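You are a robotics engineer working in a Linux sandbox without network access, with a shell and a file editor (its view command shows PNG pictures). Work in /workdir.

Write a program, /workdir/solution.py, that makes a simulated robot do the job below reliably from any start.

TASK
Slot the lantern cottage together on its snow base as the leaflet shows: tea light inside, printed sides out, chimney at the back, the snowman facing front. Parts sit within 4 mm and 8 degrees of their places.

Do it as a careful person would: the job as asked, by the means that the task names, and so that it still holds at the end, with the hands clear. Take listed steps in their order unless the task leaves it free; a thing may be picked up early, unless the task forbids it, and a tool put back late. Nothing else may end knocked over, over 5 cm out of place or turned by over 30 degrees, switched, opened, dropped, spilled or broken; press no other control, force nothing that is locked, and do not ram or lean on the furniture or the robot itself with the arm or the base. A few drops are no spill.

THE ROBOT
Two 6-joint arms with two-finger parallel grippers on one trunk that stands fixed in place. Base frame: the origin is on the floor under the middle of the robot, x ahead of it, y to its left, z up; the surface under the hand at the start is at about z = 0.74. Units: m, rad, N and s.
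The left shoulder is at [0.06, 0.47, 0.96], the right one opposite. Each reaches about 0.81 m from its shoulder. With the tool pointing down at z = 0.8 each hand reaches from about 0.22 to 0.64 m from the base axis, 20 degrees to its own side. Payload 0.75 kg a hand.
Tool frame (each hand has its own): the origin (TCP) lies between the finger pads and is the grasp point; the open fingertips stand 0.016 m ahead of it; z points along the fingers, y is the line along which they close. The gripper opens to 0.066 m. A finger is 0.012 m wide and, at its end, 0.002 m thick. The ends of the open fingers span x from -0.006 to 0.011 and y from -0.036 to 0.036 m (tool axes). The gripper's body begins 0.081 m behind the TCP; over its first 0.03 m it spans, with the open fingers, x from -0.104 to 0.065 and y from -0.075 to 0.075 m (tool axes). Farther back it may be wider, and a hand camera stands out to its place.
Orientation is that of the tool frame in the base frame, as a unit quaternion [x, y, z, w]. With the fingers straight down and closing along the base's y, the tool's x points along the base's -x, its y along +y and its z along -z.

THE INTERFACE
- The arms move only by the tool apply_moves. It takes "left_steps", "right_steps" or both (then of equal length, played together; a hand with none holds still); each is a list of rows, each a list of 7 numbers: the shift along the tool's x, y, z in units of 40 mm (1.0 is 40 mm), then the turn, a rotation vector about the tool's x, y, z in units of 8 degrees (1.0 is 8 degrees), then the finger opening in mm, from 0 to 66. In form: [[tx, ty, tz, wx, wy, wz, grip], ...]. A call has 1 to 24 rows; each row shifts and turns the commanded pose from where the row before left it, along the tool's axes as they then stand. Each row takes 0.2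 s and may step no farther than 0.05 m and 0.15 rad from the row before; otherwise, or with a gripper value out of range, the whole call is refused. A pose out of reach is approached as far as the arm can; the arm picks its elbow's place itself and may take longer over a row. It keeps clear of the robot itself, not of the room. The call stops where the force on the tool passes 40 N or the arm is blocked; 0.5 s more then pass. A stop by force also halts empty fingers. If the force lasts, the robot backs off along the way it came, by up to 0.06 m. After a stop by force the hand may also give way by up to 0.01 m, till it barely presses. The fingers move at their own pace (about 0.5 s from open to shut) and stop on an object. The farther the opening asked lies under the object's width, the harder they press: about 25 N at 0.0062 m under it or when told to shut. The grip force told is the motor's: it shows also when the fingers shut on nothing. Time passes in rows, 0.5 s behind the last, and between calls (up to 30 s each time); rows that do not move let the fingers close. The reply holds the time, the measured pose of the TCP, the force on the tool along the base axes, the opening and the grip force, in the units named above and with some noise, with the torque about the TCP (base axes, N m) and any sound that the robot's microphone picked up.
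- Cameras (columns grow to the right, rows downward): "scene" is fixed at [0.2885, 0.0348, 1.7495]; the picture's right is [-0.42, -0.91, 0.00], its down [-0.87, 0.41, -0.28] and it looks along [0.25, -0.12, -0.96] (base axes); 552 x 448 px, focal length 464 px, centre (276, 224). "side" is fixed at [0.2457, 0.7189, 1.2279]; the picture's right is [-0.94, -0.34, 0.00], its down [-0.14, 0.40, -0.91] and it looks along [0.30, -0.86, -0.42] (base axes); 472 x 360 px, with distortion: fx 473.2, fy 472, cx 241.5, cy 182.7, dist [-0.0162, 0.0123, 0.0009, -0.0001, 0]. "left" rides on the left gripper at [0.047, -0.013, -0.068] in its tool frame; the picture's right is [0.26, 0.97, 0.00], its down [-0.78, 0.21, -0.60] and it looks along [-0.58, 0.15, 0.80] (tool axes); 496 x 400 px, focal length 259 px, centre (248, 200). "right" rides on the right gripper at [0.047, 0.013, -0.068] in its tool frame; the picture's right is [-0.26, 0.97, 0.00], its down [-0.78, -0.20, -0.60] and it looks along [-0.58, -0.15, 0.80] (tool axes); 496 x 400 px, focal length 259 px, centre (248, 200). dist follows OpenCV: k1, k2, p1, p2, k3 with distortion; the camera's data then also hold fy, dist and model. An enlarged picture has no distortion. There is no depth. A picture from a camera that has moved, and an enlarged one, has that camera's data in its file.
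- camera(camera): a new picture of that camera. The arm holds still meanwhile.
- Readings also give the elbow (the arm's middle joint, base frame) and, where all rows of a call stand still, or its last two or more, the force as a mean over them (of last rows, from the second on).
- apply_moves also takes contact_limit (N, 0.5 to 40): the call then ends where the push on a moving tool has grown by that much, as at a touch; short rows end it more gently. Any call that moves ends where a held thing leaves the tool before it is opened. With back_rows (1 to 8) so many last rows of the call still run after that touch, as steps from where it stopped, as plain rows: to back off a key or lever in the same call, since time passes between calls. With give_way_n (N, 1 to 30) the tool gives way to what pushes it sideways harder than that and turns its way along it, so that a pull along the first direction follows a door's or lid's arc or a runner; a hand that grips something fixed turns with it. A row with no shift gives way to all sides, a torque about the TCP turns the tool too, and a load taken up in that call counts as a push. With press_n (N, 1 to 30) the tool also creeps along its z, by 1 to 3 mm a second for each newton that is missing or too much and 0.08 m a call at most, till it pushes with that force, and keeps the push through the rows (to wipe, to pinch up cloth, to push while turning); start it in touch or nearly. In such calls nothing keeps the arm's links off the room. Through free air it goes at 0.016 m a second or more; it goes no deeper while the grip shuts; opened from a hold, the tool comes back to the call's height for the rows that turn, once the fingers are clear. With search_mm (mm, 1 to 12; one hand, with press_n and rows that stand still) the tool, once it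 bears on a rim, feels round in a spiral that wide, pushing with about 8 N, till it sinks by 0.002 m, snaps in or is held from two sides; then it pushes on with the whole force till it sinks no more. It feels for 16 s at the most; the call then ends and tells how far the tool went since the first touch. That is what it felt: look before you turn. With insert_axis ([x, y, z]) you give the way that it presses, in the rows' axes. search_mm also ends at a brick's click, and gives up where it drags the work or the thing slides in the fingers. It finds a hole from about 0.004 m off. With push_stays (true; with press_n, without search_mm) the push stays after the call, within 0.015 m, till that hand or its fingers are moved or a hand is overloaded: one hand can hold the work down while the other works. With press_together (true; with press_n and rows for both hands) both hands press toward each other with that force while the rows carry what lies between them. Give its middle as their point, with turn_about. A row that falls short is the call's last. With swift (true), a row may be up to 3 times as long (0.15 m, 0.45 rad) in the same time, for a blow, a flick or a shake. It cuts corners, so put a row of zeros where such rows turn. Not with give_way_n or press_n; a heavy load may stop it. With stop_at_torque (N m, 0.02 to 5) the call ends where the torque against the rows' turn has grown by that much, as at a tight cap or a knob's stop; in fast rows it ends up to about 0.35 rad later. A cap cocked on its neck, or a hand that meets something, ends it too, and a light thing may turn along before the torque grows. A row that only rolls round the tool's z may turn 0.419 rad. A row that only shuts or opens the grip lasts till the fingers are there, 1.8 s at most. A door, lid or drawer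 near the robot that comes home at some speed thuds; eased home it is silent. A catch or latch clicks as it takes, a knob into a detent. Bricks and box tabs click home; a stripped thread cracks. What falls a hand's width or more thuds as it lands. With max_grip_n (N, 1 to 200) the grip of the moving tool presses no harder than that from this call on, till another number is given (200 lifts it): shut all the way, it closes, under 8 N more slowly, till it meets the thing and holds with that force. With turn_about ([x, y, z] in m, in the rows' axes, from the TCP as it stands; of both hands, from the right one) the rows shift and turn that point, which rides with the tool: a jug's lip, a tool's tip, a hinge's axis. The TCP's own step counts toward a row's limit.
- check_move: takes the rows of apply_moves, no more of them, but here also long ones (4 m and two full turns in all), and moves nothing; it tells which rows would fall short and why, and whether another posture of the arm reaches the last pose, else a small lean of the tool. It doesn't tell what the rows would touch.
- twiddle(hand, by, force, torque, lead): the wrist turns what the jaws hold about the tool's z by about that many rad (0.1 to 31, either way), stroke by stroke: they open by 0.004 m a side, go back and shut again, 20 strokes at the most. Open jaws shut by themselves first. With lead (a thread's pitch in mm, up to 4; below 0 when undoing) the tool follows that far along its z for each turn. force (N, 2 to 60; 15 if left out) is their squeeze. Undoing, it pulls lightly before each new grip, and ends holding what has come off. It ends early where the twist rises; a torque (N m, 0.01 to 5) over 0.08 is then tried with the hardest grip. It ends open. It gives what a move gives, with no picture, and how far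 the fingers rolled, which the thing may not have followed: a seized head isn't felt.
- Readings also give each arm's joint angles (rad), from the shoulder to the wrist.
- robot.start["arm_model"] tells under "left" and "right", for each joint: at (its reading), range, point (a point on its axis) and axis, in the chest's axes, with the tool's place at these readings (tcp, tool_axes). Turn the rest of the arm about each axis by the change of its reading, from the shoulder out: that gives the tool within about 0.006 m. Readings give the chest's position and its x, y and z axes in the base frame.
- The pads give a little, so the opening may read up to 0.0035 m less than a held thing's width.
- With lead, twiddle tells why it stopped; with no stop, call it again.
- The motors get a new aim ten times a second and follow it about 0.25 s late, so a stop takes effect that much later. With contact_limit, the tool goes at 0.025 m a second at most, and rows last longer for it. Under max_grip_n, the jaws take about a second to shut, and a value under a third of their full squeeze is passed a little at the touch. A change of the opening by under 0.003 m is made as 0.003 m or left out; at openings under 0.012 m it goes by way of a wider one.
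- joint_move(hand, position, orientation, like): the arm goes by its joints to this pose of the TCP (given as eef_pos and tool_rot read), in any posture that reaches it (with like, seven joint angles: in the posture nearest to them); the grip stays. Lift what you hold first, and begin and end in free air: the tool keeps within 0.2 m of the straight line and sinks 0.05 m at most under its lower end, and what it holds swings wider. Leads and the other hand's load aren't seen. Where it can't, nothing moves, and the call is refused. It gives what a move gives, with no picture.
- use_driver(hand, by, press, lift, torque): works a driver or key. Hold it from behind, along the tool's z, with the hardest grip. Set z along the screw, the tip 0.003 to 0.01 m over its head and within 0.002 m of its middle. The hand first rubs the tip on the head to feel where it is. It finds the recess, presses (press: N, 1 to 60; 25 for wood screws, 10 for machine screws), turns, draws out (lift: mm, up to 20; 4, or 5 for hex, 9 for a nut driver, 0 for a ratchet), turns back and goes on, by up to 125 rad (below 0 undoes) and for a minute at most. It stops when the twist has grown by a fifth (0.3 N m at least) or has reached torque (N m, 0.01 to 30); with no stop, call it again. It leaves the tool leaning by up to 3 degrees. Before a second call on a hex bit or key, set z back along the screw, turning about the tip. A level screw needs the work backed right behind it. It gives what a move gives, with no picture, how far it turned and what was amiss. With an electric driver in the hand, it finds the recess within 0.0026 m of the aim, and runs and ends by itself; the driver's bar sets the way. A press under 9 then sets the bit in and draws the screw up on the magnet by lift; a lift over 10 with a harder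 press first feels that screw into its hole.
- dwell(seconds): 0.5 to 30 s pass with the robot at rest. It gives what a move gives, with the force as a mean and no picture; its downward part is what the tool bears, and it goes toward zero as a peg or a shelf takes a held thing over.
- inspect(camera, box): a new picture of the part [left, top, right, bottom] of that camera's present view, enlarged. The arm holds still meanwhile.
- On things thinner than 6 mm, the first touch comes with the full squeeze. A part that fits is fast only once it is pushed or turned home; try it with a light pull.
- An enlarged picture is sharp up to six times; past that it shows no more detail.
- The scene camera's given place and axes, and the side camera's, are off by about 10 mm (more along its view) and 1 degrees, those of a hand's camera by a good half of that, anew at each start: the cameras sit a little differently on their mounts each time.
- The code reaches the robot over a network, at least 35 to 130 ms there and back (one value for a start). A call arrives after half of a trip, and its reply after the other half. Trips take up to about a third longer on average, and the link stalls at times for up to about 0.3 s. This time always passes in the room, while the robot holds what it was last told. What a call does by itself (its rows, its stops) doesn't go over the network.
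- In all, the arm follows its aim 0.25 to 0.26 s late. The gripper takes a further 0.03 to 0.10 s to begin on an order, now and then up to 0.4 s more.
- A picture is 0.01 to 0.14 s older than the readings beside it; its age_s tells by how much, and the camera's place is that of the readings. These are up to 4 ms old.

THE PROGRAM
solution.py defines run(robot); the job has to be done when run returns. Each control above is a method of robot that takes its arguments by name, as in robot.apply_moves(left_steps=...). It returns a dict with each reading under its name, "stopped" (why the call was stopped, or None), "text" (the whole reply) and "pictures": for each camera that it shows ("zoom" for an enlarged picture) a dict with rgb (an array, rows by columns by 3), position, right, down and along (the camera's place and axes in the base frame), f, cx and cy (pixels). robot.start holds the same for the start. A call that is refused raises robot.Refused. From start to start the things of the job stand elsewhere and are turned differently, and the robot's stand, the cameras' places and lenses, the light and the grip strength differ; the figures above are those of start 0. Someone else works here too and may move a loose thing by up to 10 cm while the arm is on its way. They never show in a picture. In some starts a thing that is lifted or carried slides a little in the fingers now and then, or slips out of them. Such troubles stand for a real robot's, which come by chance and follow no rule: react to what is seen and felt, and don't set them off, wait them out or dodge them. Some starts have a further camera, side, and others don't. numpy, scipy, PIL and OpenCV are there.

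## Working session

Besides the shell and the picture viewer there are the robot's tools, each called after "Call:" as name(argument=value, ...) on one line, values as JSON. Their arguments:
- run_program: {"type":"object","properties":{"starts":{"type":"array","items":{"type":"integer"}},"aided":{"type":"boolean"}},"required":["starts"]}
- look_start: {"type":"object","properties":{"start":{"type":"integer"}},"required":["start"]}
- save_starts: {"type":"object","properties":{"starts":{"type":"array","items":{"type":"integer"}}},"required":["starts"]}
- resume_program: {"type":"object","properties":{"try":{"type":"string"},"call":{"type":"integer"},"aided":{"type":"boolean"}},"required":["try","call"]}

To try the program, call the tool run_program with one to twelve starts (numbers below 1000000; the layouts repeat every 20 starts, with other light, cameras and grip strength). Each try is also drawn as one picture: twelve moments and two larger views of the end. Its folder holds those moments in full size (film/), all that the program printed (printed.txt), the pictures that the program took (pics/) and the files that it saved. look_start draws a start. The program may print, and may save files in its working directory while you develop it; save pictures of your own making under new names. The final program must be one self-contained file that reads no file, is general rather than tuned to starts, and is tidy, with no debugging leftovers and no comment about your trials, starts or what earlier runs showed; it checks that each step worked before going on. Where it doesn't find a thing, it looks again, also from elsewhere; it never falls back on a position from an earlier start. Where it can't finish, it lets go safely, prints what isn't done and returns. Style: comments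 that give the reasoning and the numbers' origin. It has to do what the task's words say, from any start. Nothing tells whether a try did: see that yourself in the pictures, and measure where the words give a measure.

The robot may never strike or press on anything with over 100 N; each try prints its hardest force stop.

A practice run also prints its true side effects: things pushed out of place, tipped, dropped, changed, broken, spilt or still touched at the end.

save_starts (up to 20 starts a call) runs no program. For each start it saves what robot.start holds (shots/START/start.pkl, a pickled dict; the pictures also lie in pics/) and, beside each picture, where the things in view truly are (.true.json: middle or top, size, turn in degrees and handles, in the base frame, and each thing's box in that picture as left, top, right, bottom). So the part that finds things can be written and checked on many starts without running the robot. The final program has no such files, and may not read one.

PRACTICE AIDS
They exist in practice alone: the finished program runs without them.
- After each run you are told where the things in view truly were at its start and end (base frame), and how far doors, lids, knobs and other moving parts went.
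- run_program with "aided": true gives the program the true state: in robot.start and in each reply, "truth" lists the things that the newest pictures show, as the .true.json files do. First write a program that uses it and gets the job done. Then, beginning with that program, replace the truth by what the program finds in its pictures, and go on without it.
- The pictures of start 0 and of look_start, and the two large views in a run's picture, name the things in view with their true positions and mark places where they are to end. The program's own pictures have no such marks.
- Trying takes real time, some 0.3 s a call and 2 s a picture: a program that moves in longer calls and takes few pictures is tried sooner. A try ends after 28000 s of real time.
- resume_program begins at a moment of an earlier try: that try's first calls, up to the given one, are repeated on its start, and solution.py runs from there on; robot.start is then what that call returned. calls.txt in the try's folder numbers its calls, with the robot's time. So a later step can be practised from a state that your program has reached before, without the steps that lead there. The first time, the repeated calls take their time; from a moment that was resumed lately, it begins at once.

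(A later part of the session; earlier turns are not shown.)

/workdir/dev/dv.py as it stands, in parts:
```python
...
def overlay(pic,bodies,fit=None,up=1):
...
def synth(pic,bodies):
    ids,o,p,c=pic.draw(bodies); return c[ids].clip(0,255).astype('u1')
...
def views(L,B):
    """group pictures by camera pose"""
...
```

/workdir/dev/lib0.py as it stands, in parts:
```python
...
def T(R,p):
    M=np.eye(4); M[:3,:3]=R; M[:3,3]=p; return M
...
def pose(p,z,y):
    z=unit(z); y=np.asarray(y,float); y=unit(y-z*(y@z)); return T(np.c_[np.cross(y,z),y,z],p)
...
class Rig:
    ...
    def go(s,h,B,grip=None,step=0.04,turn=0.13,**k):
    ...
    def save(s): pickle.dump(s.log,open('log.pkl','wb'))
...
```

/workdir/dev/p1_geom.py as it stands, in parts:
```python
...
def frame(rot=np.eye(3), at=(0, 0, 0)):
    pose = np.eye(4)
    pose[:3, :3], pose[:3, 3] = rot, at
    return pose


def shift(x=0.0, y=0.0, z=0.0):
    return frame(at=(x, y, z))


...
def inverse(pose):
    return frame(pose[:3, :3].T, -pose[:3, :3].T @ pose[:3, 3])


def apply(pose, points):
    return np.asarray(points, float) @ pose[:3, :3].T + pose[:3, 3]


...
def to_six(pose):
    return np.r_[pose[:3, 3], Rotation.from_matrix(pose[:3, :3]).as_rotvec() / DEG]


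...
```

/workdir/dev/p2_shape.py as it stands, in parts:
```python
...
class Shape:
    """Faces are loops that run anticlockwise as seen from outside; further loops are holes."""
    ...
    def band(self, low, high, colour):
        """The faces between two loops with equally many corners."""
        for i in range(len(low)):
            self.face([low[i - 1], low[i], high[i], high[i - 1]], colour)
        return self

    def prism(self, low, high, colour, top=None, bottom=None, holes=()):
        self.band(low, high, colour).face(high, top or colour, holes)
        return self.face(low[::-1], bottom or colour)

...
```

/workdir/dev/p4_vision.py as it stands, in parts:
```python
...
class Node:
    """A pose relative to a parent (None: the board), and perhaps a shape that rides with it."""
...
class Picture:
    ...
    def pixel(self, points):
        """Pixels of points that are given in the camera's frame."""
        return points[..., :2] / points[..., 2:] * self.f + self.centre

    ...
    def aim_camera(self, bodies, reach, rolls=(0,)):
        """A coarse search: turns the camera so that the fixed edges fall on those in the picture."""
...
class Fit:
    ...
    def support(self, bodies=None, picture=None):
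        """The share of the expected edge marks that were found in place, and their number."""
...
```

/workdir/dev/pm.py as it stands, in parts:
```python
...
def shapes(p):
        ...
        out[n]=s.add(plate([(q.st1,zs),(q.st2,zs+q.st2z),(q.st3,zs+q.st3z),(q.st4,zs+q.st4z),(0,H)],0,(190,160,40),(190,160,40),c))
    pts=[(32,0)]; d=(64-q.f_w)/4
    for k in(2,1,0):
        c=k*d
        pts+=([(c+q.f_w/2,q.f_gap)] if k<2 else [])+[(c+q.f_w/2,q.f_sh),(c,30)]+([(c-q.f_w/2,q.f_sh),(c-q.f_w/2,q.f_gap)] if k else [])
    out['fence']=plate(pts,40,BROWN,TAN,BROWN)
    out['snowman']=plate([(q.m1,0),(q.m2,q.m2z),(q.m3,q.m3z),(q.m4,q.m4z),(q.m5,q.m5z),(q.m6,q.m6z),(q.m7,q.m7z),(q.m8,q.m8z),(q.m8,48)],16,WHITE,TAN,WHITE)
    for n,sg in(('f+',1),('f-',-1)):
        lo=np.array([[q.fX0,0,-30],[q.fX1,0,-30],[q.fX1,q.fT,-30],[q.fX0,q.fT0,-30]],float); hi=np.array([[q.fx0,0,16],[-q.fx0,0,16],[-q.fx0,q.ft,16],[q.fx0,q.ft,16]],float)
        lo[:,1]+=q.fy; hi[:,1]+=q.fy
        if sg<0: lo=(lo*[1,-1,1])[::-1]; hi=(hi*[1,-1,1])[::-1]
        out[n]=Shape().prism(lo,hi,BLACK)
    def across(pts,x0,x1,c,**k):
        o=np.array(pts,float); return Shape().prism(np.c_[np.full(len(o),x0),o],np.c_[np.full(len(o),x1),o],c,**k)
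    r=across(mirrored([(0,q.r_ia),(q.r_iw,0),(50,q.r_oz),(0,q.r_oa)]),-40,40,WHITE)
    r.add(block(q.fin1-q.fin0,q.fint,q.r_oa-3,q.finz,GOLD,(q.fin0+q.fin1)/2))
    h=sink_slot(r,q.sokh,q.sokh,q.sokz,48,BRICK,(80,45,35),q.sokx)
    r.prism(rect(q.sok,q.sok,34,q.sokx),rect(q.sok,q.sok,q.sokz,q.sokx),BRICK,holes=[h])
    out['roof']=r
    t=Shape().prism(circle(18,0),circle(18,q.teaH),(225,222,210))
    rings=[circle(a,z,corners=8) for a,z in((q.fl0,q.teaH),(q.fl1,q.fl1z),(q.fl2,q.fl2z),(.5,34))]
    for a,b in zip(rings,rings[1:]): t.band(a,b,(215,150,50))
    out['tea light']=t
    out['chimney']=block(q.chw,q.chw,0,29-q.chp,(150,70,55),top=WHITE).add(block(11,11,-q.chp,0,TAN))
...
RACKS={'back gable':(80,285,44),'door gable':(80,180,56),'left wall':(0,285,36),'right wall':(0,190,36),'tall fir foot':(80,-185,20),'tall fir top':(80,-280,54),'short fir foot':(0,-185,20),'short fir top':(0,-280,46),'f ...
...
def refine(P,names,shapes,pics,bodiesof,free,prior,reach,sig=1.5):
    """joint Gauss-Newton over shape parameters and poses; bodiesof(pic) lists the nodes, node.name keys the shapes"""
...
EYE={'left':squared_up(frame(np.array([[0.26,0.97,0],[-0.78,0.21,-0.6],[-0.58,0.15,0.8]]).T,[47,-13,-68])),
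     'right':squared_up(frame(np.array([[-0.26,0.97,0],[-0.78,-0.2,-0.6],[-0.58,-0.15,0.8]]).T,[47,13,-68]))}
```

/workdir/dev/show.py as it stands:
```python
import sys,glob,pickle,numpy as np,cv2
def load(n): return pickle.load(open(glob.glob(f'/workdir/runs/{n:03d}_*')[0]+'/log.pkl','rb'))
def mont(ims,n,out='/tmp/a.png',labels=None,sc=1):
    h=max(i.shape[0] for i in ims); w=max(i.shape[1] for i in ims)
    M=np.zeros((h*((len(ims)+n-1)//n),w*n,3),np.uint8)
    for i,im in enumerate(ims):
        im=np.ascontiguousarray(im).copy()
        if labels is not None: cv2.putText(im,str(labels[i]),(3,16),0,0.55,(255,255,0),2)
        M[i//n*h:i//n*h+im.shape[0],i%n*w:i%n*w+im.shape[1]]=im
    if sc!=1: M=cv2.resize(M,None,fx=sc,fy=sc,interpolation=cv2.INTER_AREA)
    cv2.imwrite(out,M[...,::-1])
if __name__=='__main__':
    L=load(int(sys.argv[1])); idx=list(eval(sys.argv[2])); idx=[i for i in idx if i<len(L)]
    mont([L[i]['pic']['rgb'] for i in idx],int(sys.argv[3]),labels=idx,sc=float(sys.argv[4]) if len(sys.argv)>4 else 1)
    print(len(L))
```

View /tmp/a.png

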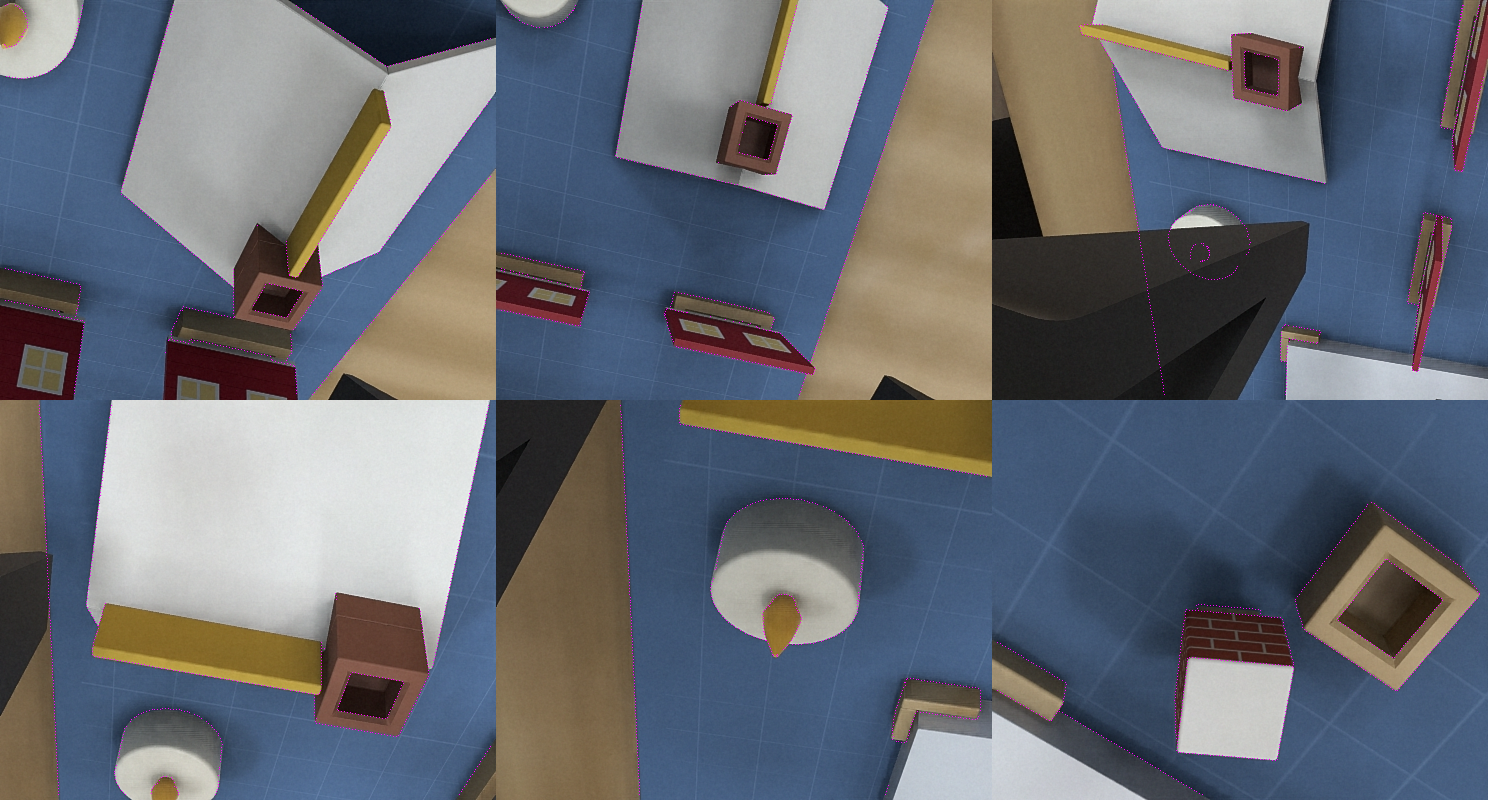

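```bash
cd /workdir; cat > /tmp/t.py <<'E'
exec(open('/workdir/dev/dv.py').read()); exec(open('/workdir/dev/pm.py').read())
P=pickle.load(open('dev/P2.pkl','rb'))
L=load(9)[:16]; B=shift(420,-40,750)
S=shapes(P)
bodies=[Node(name='base',shape=S['base']),Node(name='board',shape=S['board'],sharp=True)]
cams,pics=views(L,B)
tools={h:Node(inverse(EYE[h])) for h in EYE}
for c in cams:
    pic=c.pics[0]
    pic.aim_camera(bodies,int(min(pic.f*0.12,120)),(-4,-2,0,2,4))
    f=Fit([pic],bodies,{c:[10,10,10,3,3,3]},(14,10,6,4,3),{c:c.read})
    print(c.name,c.r[c.name+'_opening'],to_six(inverse(c.read)@c.pose),f.support())
# express everything in the camera frame of each picture
sets={}
for c in cams:
    o=c.r[c.name+'_opening']*500
    bs=[Node(inverse(c.pose),shape=b.shape,sharp=False) for b in bodies]+[Node(shift(y=o),tools[c.name],S['f+'],'f+'),Node(shift(y=-o),tools[c.name],S['f-'],'f-')]
    c.pose=np.eye(4)
    for p in c.pics: sets[id(p)]=bs
for h in tools:
    ps=[p for p in pics if p.camera.name==h]
    # translate by the tip of the shut fingers
    p=[p for p in ps if p.f<300][-1]; m=(p.rgb.max(2)<70); m[:120]=0; m[:,:200]=0; m[:,300:]=0; m=cv2.morphologyEx(m.astype('u1'),cv2.MORPH_OPEN,np.ones((2,2)))
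    n,lab=cv2.connectedComponents(m); m=lab==lab[260,225]; v,u=np.nonzero(m); tip=np.array([u[v.argmin()],v.min()])
    x=apply(tools[h].pose,[5.5,0,16]); d=(tip-p.pixel(x))*x[2]/p.f; tools[h].pose=shift(*d,0)@tools[h].pose; print(h,d)
names='fx0 ft fX0 fX1 fT fT0 fy'.split()
free={t:[5,5,5,.7,.7,.7] for t in tools.values()}; prior={tools[h]:inverse(EYE[h]) for h in tools}
for r in (25,20,14,10,6,4,3,3): sd=refine(P,names,shapes,pics,lambda p:sets[id(p)],free,prior,r,sig=3)
print(' '.join(f'{n}={P[n]:.2f}({sd[n]:.2f})' for n in names))
for h in tools: print(h,inverse(tools[h].pose)[:3,3]-EYE[h][:3,3],to_six(inverse(prior[tools[h]])@tools[h].pose))
pickle.dump(P,open('dev/P3.pkl','wb'))
mont([overlay(pics[i],sets[id(pics[i])]) for i in (0,3,7,8,11,14)],3)
E
time python3 /tmp/t.py
```

```text
right 0.066 [-9.95  0.98 -1.84 -0.1   0.59 -2.54] (0.8404255319148937, 395)
right 0.0502 [-10.02   1.21  -2.02  -0.12   0.58  -2.55] (0.7863070539419087, 379)
right 0.035 [-10.15   1.21  -1.92  -0.14   0.58  -2.57] (0.6587473002159827, 305)
right 0.0201 [-9.94  1.03 -1.87 -0.12  0.61 -2.53] (0.5858369098712446, 273)
right 0.0099 [-9.96  0.7  -1.92 -0.22  0.56 -2.53] (0.5076923076923077, 231)
right 0.0 [-10.48   0.73  -1.83  -0.31   0.62  -2.51] (0.39787234042553193, 187)
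left 0.066 [-5.65 -5.82 -0.08 -2.87 -1.63  0.71] (0.5842450765864332, 267)
left 0.0502 [-5.12 -5.92 -0.05 -2.92 -1.65  0.72] (0.5221238938053098, 236)
left 0.035 [-4.89 -6.08  0.   -2.95 -1.69  0.7 ] (0.4703389830508475, 222)
left 0.0201 [-6.   -5.51  0.01 -2.88 -1.62  0.68] (0.3851063829787234, 181)
left 0.0099 [-5.47 -5.57  0.14 -2.89 -1.71  0.63] (0.3879668049792531, 187)
left 0.0 [-6.53 -4.89  0.09 -2.78 -1.64  0.58] (0.44136460554371004, 207)
left [ 3.15 -3.87]
right [ 5.41 -0.55]
reach 25 inliers 0.39 rms 2.15
reach 20 inliers 0.45 rms 1.81
reach 14 inliers 0.48 rms 1.38
reach 10 inliers 0.50 rms 1.12
reach 6 inliers 0.50 rms 0.76
reach 4 inliers 0.49 rms 0.54
reach 3 inliers 0.49 rms 0.44
reach 3 inliers 0.50 rms 0.44
fx0=-7.09(0.09) ft=-1.43(0.06) fX0=-12.08(0.37) fX1=17.29(0.38) fT=15.81(0.13) fT0=13.41(0.34) fy=2.48(0.04)
left [-1.46  0.34 -7.01] [ 1.68  2.59  6.59 -2.09  0.12 -0.26]
right [ 3.03 -6.97 -6.44] [-3.76  5.67  5.83  0.9  -0.58  0.15]
real	0m11.633s
user	0m11.394s
sys	0m0.672s
```

View /tmp/a.png

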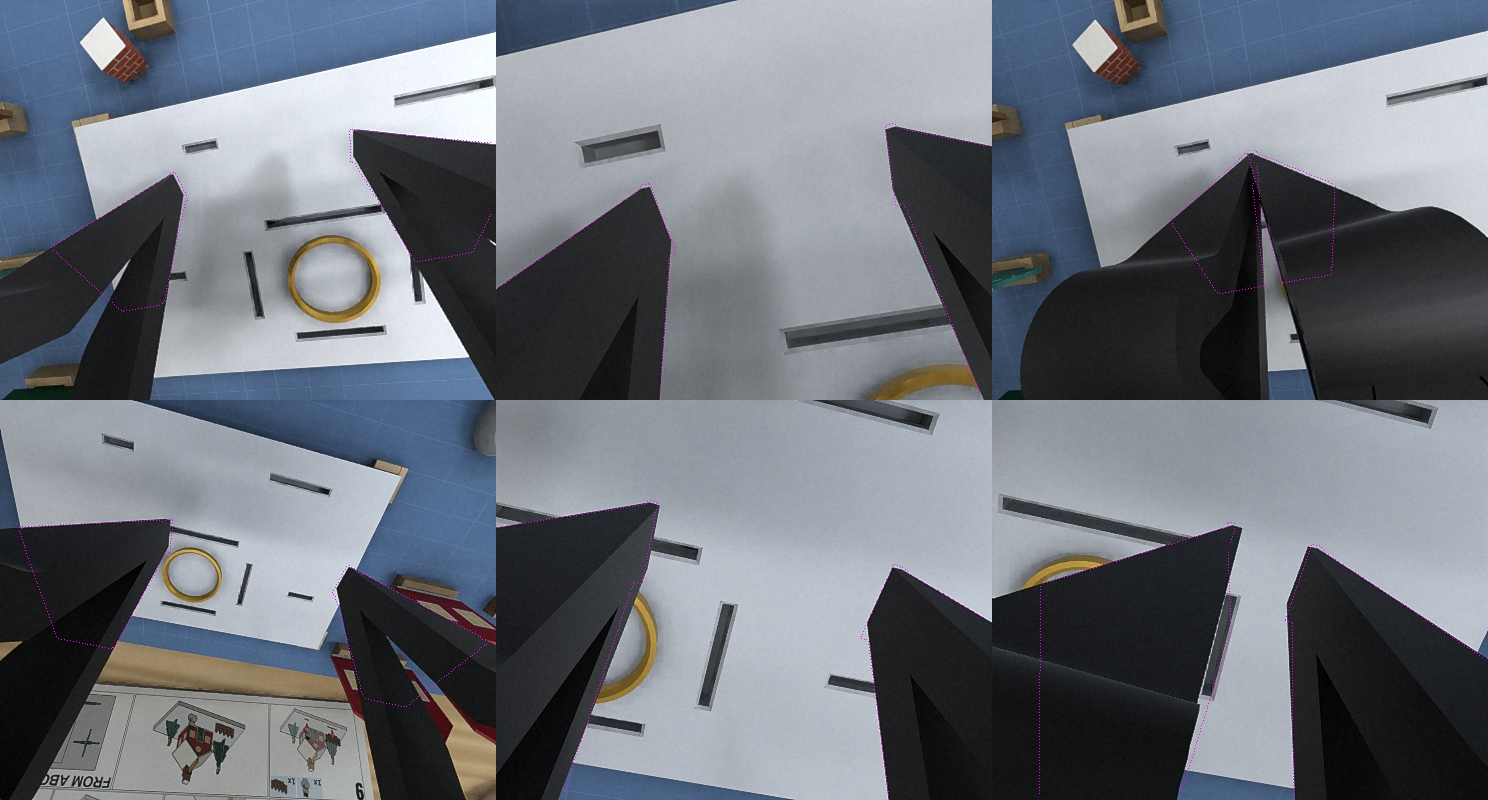

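```bash
cd /workdir; python3 - <<'E'
s=open('dev/pm.py').read()
s=s.replace("lo=np.array([[q.fX0,0,-30],[q.fX1,0,-30],[q.fX1,q.fT,-30],[q.fX0,q.fT0,-30]],float)","lo=np.array([[q.fX0,0,-14],[q.fX1,0,-14],[q.fX1,q.fT,-14],[q.fX0,q.fT,-14]],float)")
s=s.replace("        out[n]=Shape().prism(lo,hi,BLACK)","""        out[n]=Shape().prism(lo,hi,BLACK)
        def sec(z,x0,x1,t):
            a=np.array([[x0,0,z],[x1,0,z],[x1,t,z],[x0,t,z]],float); return a if sg>0 else (a*[1,-1,1])[::-1]
        s1,s2,s3=sec(-30,-14,22,17),sec(-42,-16,32,21),sec(-62,-19,32,24)
        out['o'+n]=Shape().band(s1,lo,BLACK).band(s2,s1,BLACK).prism(s3,s2,BLACK)""")
open('dev/pm.py','w').write(s)
s=open('/tmp/t.py').read()
s=s.replace("L=load(9)","P.update(fx0=-5.2,ft=1.2,fX0=-10,fX1=14,fT=10,fy=0)\nL=load(9)").replace("'fx0 ft fX0 fX1 fT fT0 fy'","'fx0 ft fX0 fX1 fT'").replace("(25,20,14,10,6,4,3,3)","(14,10,8,6,4,3,3)")
s=s.replace("Node(shift(y=-o),tools[c.name],S['f-'],'f-')]","Node(shift(y=-o),tools[c.name],S['f-'],'f-'),Node(shift(y=o),tools[c.name],S['of+'],'of+',False),Node(shift(y=-o),tools[c.name],S['of-'],'of-',False)]")
s=s.replace("    print(c.name,c.r","    if 0: print(c.name,c.r").replace("sig=3","sig=1")
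s=s.replace("mont([overlay(pics[i],sets[id(pics[i])]) for i in (0,3,7,8,11,14)],3)","mont([overlay(pics[i],sets[id(pics[i])]) for i in (3,11,14)]+[cv2.addWeighted(synth(pics[i],sets[id(pics[i])]),.5,pics[i].rgb,.5,0) for i in (0,7,15)],3)")
open('/tmp/t.py','w').write(s)
E
python3 /tmp/t.py
```

```text
left [ 3.15 -3.87]
right [ 5.41 -0.55]
reach 14 inliers 0.80 rms 1.06
reach 10 inliers 0.83 rms 0.81
reach 8 inliers 0.83 rms 0.69
reach 6 inliers 0.82 rms 0.56
reach 4 inliers 0.83 rms 0.38
reach 3 inliers 0.82 rms 0.32
reach 3 inliers 0.81 rms 0.32
fx0=-5.01(0.08) ft=1.56(0.16) fX0=-8.61(0.31) fX1=10.97(0.33) fT=14.87(0.59)
left [-5.1   0.77 -2.71] [ 5.17  1.93  2.23 -2.07  0.01 -0.22]
right [-0.23 -5.63 -0.36] [ 0.23  5.78  0.37  0.08  0.03 -0.29]
```

View /tmp/a.png

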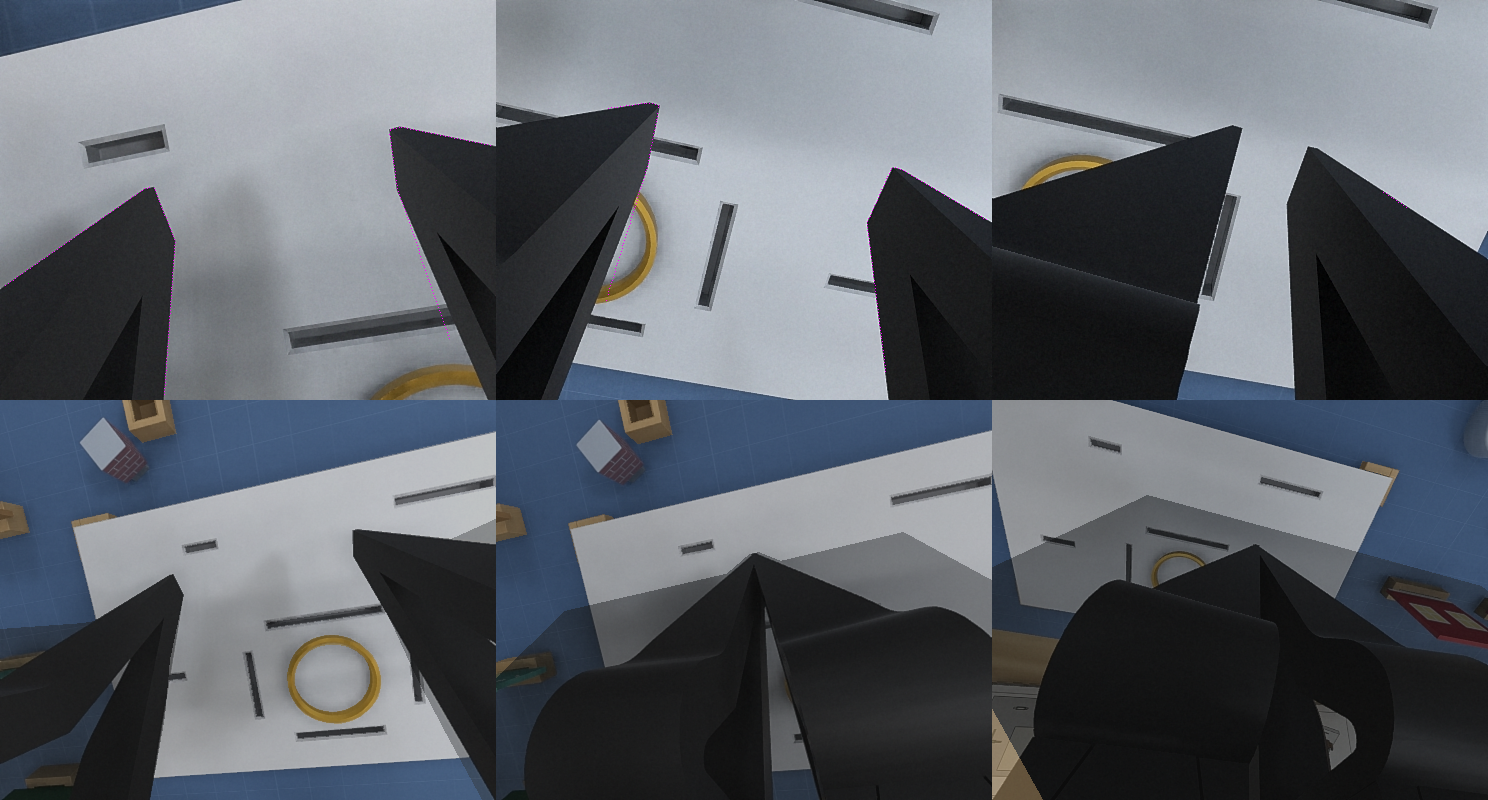

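```bash
cd /workdir; python3 - <<'E'
s=open('dev/pm.py').read()
s=s.replace("[[q.fX0,0,-14],[q.fX1,0,-14],","[[q.fX0,q.fY,-14],[q.fX1,q.fY,-14],")
s=s.replace("a=np.array([[x0,0,z],[x1,0,z],","a=np.array([[x0,(16-z)*q.fY/30,z],[x1,(16-z)*q.fY/30,z],")
s=s.replace("sec(-30,-14,22,17),sec(-42,-16,32,21),sec(-62,-19,32,24)","sec(-30,-12,14.5,19),sec(-42,-14,20.5,20),sec(-62,-17,21,22)")
open('dev/pm.py','w').write(s)
s=open('/tmp/t.py').read()
s=s.replace("fT=10,fy=0","fT=12,fy=0,fY=1").replace("fX1=14","fX1=11").replace("fX1 fT'","fX1 fT fY fy'")
open('/tmp/t.py','w').write(s)
E
python3 /tmp/t.py
```

```text
left [ 3.15 -3.87]
right [ 5.41 -0.55]
reach 14 inliers 0.83 rms 0.79
reach 10 inliers 0.95 rms 0.46
reach 8 inliers 0.94 rms 0.41
reach 6 inliers 0.94 rms 0.33
reach 4 inliers 0.93 rms 0.25
reach 3 inliers 0.93 rms 0.21
reach 3 inliers 0.93 rms 0.21
fx0=-5.02(0.06) ft=1.63(0.12) fX0=-15.76(0.39) fX1=10.59(0.27) fT=15.43(0.30) fY=2.96(0.09) fy=-0.02(0.03)
left [-5.55 -2.01 -2.03] [ 5.34  2.43  1.82 -0.59 -0.08  0.41]
right [-0.5  -5.74 -0.69] [ 0.21  5.76  0.49  0.14 -0.22 -0.22]
```

View /tmp/a.png

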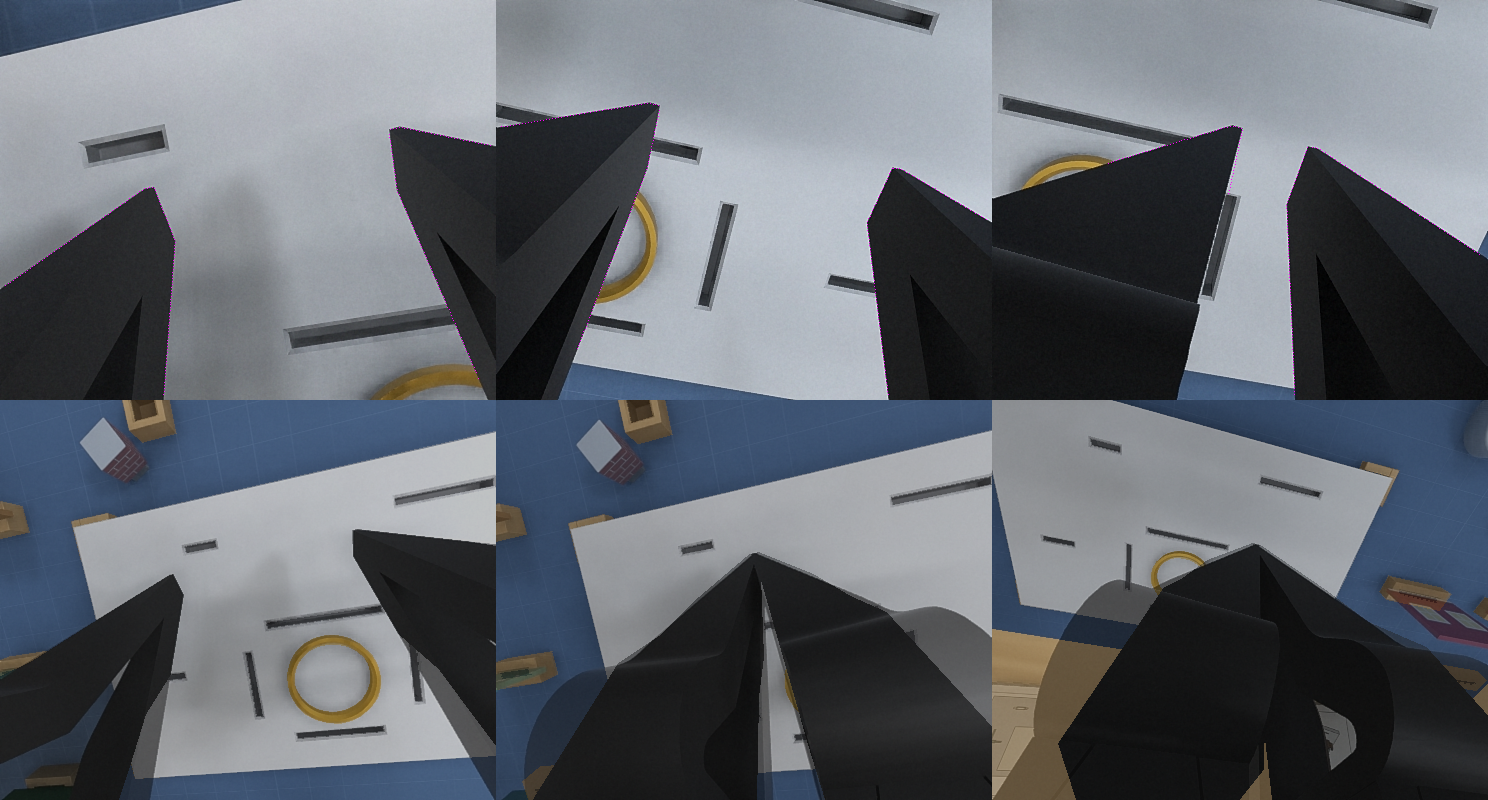

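```bash
cd /workdir; python3 - <<'E'
s=open('dev/pm.py').read()
s=s.replace("[q.fX1,q.fY,-14],","[q.fX1,.5,-14],").replace("[x1,(16-z)*q.fY/30,z]","[x1,.8,z]")
s=s.replace("sec(-30,-12,14.5,19),sec(-42,-14,20.5,20),sec(-62,-17,21,22)","sec(-30,-21,15,23),sec(-40,-25,21,26),sec(-62,-32,21,26)")
open('dev/pm.py','w').write(s)
E
cat > dev/e1.py <<'E'
def run(robot):
    g=Rig(robot)
    def tp(h,p,yaw,pitch=0,roll=0,grip=None,**k):
        R=Ro.from_euler('z',yaw,degrees=True)*Ro.from_euler('y',-pitch,degrees=True)*Ro.from_euler('x',roll,degrees=True)*Ro.from_quat([0,1,0,0])
        return g.go(h,T(R.as_matrix(),p),grip=grip,**k)
    tp('left',[0.30,0.40,1.0],0); h='right'
    p0=np.array([0.42,-0.12,0.85])
    tp(h,p0+[0,0,0.05],0)
    for d in ([0,0,0],[8,0,0],[0,0,0],[-8,0,0],[0,0,0],[0,8,0],[0,0,0],[0,-8,0],[0,0,0],[0,0,8],[0,0,0],[0,0,-8],[0,0,-40],[0,0,0]):
        tp(h,p0+np.array(d)/1000,0); g.pic(h,[90,0,400,250],str(d))
    for a in ([4,0,0],[0,0,0],[-4,0,0],[0,0,0],[0,4,0],[0,0,0],[0,-4,0],[0,0,0],[0,0,4],[0,0,0],[0,0,-4],[0,0,0]):
        tp(h,p0,*a); g.pic(h,[90,0,400,250],'rot'+str(a))
    p1=np.array([0.435,-0.13,0.80])
    tp(h,p1,0,grip=30); g.pic(h,None,'low')
    for z in (0.785,0.78,0.775,0.77,0.765,0.76,0.75,0.74,0.76,0.78,0.80):
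        tp(h,[*p1[:2],z],0,step=0.003); g.pic(h,None,'z%.3f'%z)
    tp(h,p0+[0,0,0.08],0,grip=66)
    for p,a in (([0.35,-0.2,0.92],[45,0,0]),([0.5,-0.2,0.92],[90,0,0]),([0.5,-0.2,0.92],[135,0,0]),([0.46,-0.12,0.92],[-45,0,0]),([0.46,-0.12,0.92],[-90,0,0]),([0.3,-0.1,0.9],[0,20,0]),([0.3,-0.35,0.95],[60,10,30])):
        tp(h,p,*a); g.pic(h,None,'far')
    g.save()
E
cat dev/lib0.py dev/e1.py > solution.py
cat > /tmp/t.py <<'E'
exec(open('/workdir/dev/dv.py').read()); exec(open('/workdir/dev/pm.py').read())
P=pickle.load(open('dev/P3.pkl','rb'))
L=load(10); B=shift(470,-90,750)
S=shapes(P)
bodies=[Node(name='base',shape=S['base']),Node(name='board',shape=S['board'])]+[Node(shift(x,y,3 if 'top' in n else 14),name=n,shape=S[n]) for n,(x,y,t) in RACKS.items()]
cams,pics=views(L,B)
for c,e in zip(cams,L):
    pic=c.pics[0]; tool=Node(inverse(EYE[c.name]),c); o=c.r[c.name+'_opening']*500
    bs=bodies+[Node(shift(y=sg*o),tool,S[n+k],sharp=False) for sg,k in((1,'+'),(-1,'-')) for n in('f','of')]
    pic.aim_camera(bs,int(min(pic.f*0.12,120)),(-4,-2,0,2,4))
    f=Fit([pic],bs,{c:[10,10,10,3,3,3]},(14,10,6,4,3),{c:c.read})
    rd=c.read@inverse(EYE[c.name]); tr=c.pose@inverse(EYE[c.name])
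    print('%-14s'%e['tag'],rd[:3,3].round(1),tr[:3,3]-rd[:3,3],to_six(frame(tr[:3,:3]@rd[:3,:3].T))[3:],'%.2f'%f.support()[0],c.r['right_contact_force'])
pickle.dump([(c.read,c.pose,c.r) for c in cams],open('/tmp/k10.pkl','wb'))
E
```

```text
(no output)
```

Call:
run_program(starts=[2])

```text
start 2: the program ran to its end; ended at 67 s after 94 calls; force stops 2, the hardest at 44 N; side effects: none; picture: runs/010_start2/film.png
truly, at the start (base frame, m): back gable middle [0.55, 0.195, 0.807], turned -90.0 degrees; door gable middle [0.55, 0.09, 0.807], turned -90.0 degrees; side wall middle [0.47, 0.195, 0.788], turned -90.0 degrees; side wall middle [0.47, 0.1, 0.788], turned -90.0 degrees; tall fir foot middle [0.55, -0.275, 0.786], turned -90.0 degrees; tall fir top middle [0.55, -0.37, 0.801], turned -90.0 degrees; short fir foot middle [0.47, -0.275, 0.78], turned -90.0 degrees; short fir top middle [0.47, -0.37, 0.791], turned -90.0 degrees; picket fence middle [0.38, -0.28, 0.774], turned -90.0 degrees; snowman middle [0.38, -0.37, 0.783], turned -90.0 degrees; battery tea light middle [0.365, 0.075, 0.767], turned 90.0 degrees; snowy roof middle [0.37, 0.18, 0.78], turned -90.0 degrees; chimney middle [0.29, -0.15, 0.754], turned 92.0 degrees; snow base middle [0.47, -0.09, 0.759], turned -90.0 degrees; blue project board middle [0.45, -0.09, 0.751], turned -90.0 degrees
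truly, at the end (base frame, m): back gable middle [0.55, 0.195, 0.807], turned -90.0 degrees; door gable middle [0.55, 0.09, 0.807], turned -90.0 degrees; side wall middle [0.47, 0.195, 0.788], turned -90.0 degrees; side wall middle [0.47, 0.1, 0.788], turned -90.0 degrees; tall fir foot middle [0.55, -0.275, 0.786], turned -90.0 degrees; tall fir top middle [0.55, -0.37, 0.801], turned -90.0 degrees; short fir foot middle [0.47, -0.275, 0.78], turned -90.0 degrees; short fir top middle [0.47, -0.37, 0.791], turned -90.0 degrees; picket fence middle [0.38, -0.28, 0.774], turned -90.0 degrees; snowman middle [0.38, -0.37, 0.783], turned -90.0 degrees; battery tea light middle [0.365, 0.075, 0.767], turned 90.0 degrees; snowy roof middle [0.37, 0.18, 0.78], turned -90.0 degrees; chimney middle [0.29, -0.15, 0.754], turned 92.0 degrees; folded red t-shirt middle [0.445, 0.605, 0.771], turned -89.0 degrees; folded red t-shirt middle [0.455, 0.609, 0.75], turned -91.0 degrees; blue project board middle [0.45, -0.09, 0.751], turned -90.0 degrees
-0.7  0.2] F [-10.2, -8.7, 28.2] q [0.74, 0.768, 0.0, 1.346, -0.005, 1.018, 0.745] open 0.0315 
right t 35.7 at [0.4375, -0.1271, 0.7801] err [ 2.5  2.9 30.1] [-0.2 -0.7  0.3] F [-5.0, -3.2, 2.3] q [0.74, 0.768, 0.0, 1.346, -0.005, 1.019, 0.749] open 0.0303 stopped in row 4 (right hand): the force on the tool passed its limit at 43 N (the readings are from after the stop); the commanded pose is now the measured one
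right t 38.8 at [0.4418, -0.123, 0.7805] err [ 6.8  7.  40.5] [-1.4 -1.8  0.6] F [-2.8, -3.3, 4.0] q [0.738, 0.766, 0.0, 1.346, -0.003, 0.99, 0.749] open 0.0303 stopped in row 13 (right hand): the force on the tool passed its limit at 44 N (the readings are from after the stop); the commanded pose is now the measured one
right t 41.0 at [0.4422, -0.1228, 0.7805] err [ 7.2  7.2 20.5] [-1.8 -1.9  0.2] F [-1.5, -0.8, 19.6] q [0.737, 0.764, 0.0, 1.353, 0.0, 0.981, 0.74] open 0.0304 
right t 43.0 at [0.4369, -0.1278, 0.7802] err [1.9 2.2 0.2] [-0.3 -0.5  0.1] F [4.3, 4.2, 0.3] q [0.737, 0.764, 0.0, 1.351, 0.0, 1.018, 0.737] open 0.03 
right t 45.1 at [0.4332, -0.1316, 0.7892] err [ -1.8  -1.6 -10.8] [0.6 0.6 0.1] F [4.0, 3.2, -4.9] q [0.737, 0.747, 0.0, 1.351, 0.0, 1.059, 0.738] open 0.03 
right t 46.5 at [0.4193, -0.121, 0.9215] err [-0.7 -1.  -8.5] [0.9 0.9 0.1] F [0.6, 1.6, -3.1] q [0.771, 0.567, 0.0, 1.206, 0.0, 1.391, 0.771] open 0.066 
right t 48.5 at [0.349, -0.1982, 0.9172] err [-1.   1.8 -2.8] [-0.   0.1 -0. ] F [5.4, 5.8, -0.9] q [0.754, 0.22, 0.0, 1.773, 0.0, 1.152, -0.033] open 0.066 
right t 50.5 at [0.4989, -0.1994, 0.9221] err [-1.1  0.6  2.1] [ 0.4 -0.6 -0. ] F [-8.7, -4.9, -0.6] q [0.552, 0.597, 0.0, 1.15, 0.003, 1.384, -1.021] open 0.066 
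right t 52.5 at [0.4992, -0.1993, 0.9226] err [-0.8  0.7  2.6] [ 0.4 -0.2  0.3] F [-6.5, -4.0, -1.2] q [0.552, 0.602, 0.0, 1.141, 0.003, 1.393, -1.801] open 0.066 
right t 58.8 at [0.4588, -0.1213, 0.9231] err [-1.2 -1.3  3.1] [-0.5 -0.   0. ] F [-5.0, -5.0, -0.7] q [0.719, 0.656, 0.0, 1.042, 0.0, 1.433, 1.503] open 0.066 
right t 60.8 at [0.4592, -0.1209, 0.9243] err [-0.8 -0.9  4.3] [-0.6  0.4 -0.2] F [-4.6, -5.5, 0.9] q [0.719, 0.658, 0.0, 1.038, 0.0, 1.435, 2.286] open 0.066 
right t 64.0 at [0.301, -0.101, 0.8966] err [ 1.  -1.  -3.4] [ 0.8 -0.2  0.3] F [3.4, 7.3, -2.1] q [1.136, 0.304, 0.0, 1.77, -0.396, 0.965, 1.353] open 0.066 
right t 66.7 at [0.2956, -0.3498, 0.9483] err [-4.4  0.2 -1.7] [ 0.1 -0.9 -0.5] F [-5.5, -1.1, -0.8] q [0.134, -0.047, 0.0, 2.121, 0.457, 1.419, -1.115] open 0.066
```

```bash
cd /workdir; python3 /tmp/t.py
```

```text
[0, 0, 0]      [-47.5 -31.  104. ] [-2.78 -0.08  1.98] [ 0.48 -0.19  1.38] 0.94 [0.8, 0.8, 2.0]
[8, 0, 0]      [-44.  -31.3 100.6] [-2.71 -0.08  1.55] [ 0.49 -0.19  1.38] 0.95 [-6.3, -7.5, 1.4]
[0, 0, 0]      [-48.9 -33.1  94.8] [-2.32  0.27  1.63] [ 0.49 -0.19  1.38] 0.95 [6.4, 4.8, -0.9]
[-8, 0, 0]     [-56.8 -33.5  88.9] [-3.22  0.34  1.03] [ 0.28 -0.47  1.35] 0.89 [8.7, 7.5, -2.5]
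[0, 0, 0]      [-52.7 -31.9  93.1] [-2.93  0.12  1.39] [ 0.45 -0.29  1.43] 0.92 [-3.3, -3.8, -1.9]
[0, 8, 0]      [-49.6 -24.7  98.5] [-2.55 -0.14  1.39] [ 0.48 -0.18  1.39] 0.97 [-7.0, -6.7, 1.1]
[0, 0, 0]      [-50.7 -29.9  92.8] [-2.92  0.12  1.61] [ 0.52 -0.22  1.44] 0.95 [5.5, 5.1, -0.4]
[0, -8, 0]     [-52.  -38.7  87.3] [-2.77  0.32  1.39] [ 0.45 -0.3   1.41] 0.92 [7.8, 7.7, -2.3]
[0, 0, 0]      [-51.2 -33.   92.4] [-2.87 -0.38  1.42] [ 0.52 -0.2   1.43] 0.93 [-3.5, -4.5, -2.7]
[0, 0, 8]      [-52.4 -34.1  95.3] [-2.73  0.02  1.27] [ 0.47 -0.28  1.4 ] 0.93 [-1.0, -0.7, -3.4]
[0, 0, 0]      [-49.9 -31.7  95.8] [-2.7   0.02  1.75] [ 0.5  -0.17  1.38] 0.94 [1.1, 0.6, 1.0]
[0, 0, -8]     [-48.5 -30.4  94.8] [-2.58  0.21  1.57] [ 0.49 -0.18  1.4 ] 0.96 [1.5, 0.1, 2.6]
[0, 0, -40]    [-48.5 -30.4  62.6] [-2.88  0.34  1.84] [ 0.32 -0.15  1.36] 0.95 [0.6, 0.9, 2.8]
[0, 0, 0]      [-53.  -34.   85.3] [-3.02  0.16  1.23] [ 0.33 -0.39  1.41] 0.92 [0.7, 0.0, -4.5]
rot[4, 0, 0]   [-52.9 -34.   85.4] [-2.91 -0.07  1.58] [ 0.45 -0.29  1.43] 0.94 [2.3, 1.8, -3.8]
rot[0, 0, 0]   [-52.1 -33.3  86.5] [-3.25  0.08  1.2 ] [ 0.39 -0.37  1.42] 0.92 [-0.1, -0.8, -2.4]
rot[-4, 0, 0]  [-52.3 -33.4  86.7] [-3.16  0.64  1.  ] [ 0.29 -0.48  1.37] 0.92 [4.8, 4.1, -3.0]
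rot[0, 0, 0]   [-52.4 -33.5  87.4] [-2.82  0.32  1.18] [ 0.41 -0.31  1.42] 0.92 [3.0, 1.3, -3.3]
rot[0, 4, 0]   [-51.9 -31.3  88.2] [-2.97  0.29  1.57] [ 0.46 -0.18  1.42] 0.96 [6.1, 8.3, -2.1]
rot[0, 0, 0]   [-51.7 -31.2  99.9] [-2.66 -0.16  1.3 ] [ 0.49 -0.24  1.43] 0.94 [-6.3, -5.7, 0.2]
rot[0, -4, 0]  [-51.1 -30.2 100.9] [-2.68  0.28  1.21] [ 0.42 -0.45  1.37] 0.93 [-5.7, -6.4, 0.2]
rot[0, 0, 0]   [-50.9 -31.5  89.5] [-2.88  0.07  1.3 ] [ 0.49 -0.2   1.41] 0.93 [8.1, 8.5, -1.9]
rot[0, 0, 4]   [-52.3 -31.5  89.9] [-2.7   0.13  1.53] [ 0.4  -0.42  1.39] 0.96 [7.6, 7.9, -2.9]
rot[0, 0, 0]   [-51.3 -32.3  99.5] [-2.91 -0.08  1.33] [ 0.54 -0.19  1.39] 0.94 [-6.8, -5.7, 0.3]
rot[0, 0, -4]  [-51.9 -31.4  99.7] [-3.01  0.23  1.23] [ 0.48 -0.17  1.45] 0.93 [-6.3, -5.5, -0.2]
rot[0, 0, 0]   [-52.  -31.3  88.4] [-2.66  0.11  1.24] [ 0.48 -0.27  1.43] 0.94 [8.6, 8.2, -3.0]
low            [-35.1 -38.4  55.4] [-2.6   0.19  1.29] [ 0.33 -0.41  1.37] 0.87 [-0.5, 0.8, 2.5]
z0.785         [-34.5 -37.8  39. ] [-2.56  0.12  1.36] [ 0.32 -0.44  1.36] 0.90 [-0.8, 0.3, 2.0]
z0.780         [-34.2 -37.9  34.3] [-2.73  0.46  1.39] [ 0.32 -0.39  1.38] 0.92 [-0.1, 0.7, 3.4]
z0.775         [-33.9 -37.5  29. ] [-2.8   0.16  1.44] [ 0.31 -0.46  1.38] 0.92 [-0.6, 0.3, 6.7]
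z0.770         [-33.7 -37.2  29.1] [-2.97  0.17  1.44] [ 0.27 -0.46  1.35] 0.92 [-5.1, -3.4, 12.2]
z0.765         [-33.3 -37.   29.2] [-3.41  0.3   1.37] [ 0.25 -0.44  1.32] 0.91 [-3.7, -4.5, 22.6]
z0.760         [-33.  -36.6  29.2] [-1.1  -1.01 -3.39] [-1.77  4.32  1.15] 0.63 [-10.2, -8.7, 28.2]
z0.750         [-33.1 -37.   29.5] [-0.95 -1.13 -3.34] [-1.66  4.46  1.17] 0.64 [-5.0, -3.2, 2.3]
z0.740         [-29.1 -33.1  29.7] [-3.33 -0.38  1.26] [ 0.11 -0.52  1.29] 0.94 [-2.8, -3.3, 4.0]
z0.760         [-28.6 -33.   29.6] [-3.56 -0.17  1.46] [ 0.15 -0.53  1.3 ] 0.93 [-1.5, -0.8, 19.6]
z0.780         [-33.9 -37.8  29.5] [-2.95 -0.39  1.19] [ 0.29 -0.5   1.38] 0.92 [4.3, 4.2, 0.3]
z0.800         [-37.8 -41.7  38.4] [-3.09 -0.1   1.12] [ 0.34 -0.48  1.38] 0.90 [4.0, 3.2, -4.9]
far            [-121.4 -108.9  166.5] [-2.32 -1.27  0.4 ] [ 0.26 -0.96  1.44] 0.88 [5.4, 5.8, -0.9]
far            [  29.4 -109.5  171.3] [ 0.48 -1.97  1.15] [ 0.46 -1.15  1.44] 0.75 [-8.7, -4.9, -0.6]
far            [  29.7 -109.1  171.8] [ 2.15 -0.58  0.98] [ 0.84 -1.04  1.35] 0.76 [-6.5, -4.0, -1.2]
far            [-12.5 -30.7 172.3] [-2.98  2.37  1.05] [ 0.39 -0.33  1.4 ] 0.84 [-5.0, -5.0, -0.7]
far            [-11.6 -29.6 173.4] [-1.48  3.36  1.2 ] [ 0.82 -0.18  1.47] 0.89 [-4.6, -5.5, 0.9]
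far            [-169.7  -10.9  145.4] [-4.7   0.99 -0.58] [-0.22 -0.01  1.29] 0.72 [3.4, 7.3, -2.1]
far            [-174.8 -260.   197. ] [-1.38 -2.36 -1.64] [ 0.15 -2.06  0.68] 0.76 [-5.5, -1.1, -0.8]
```

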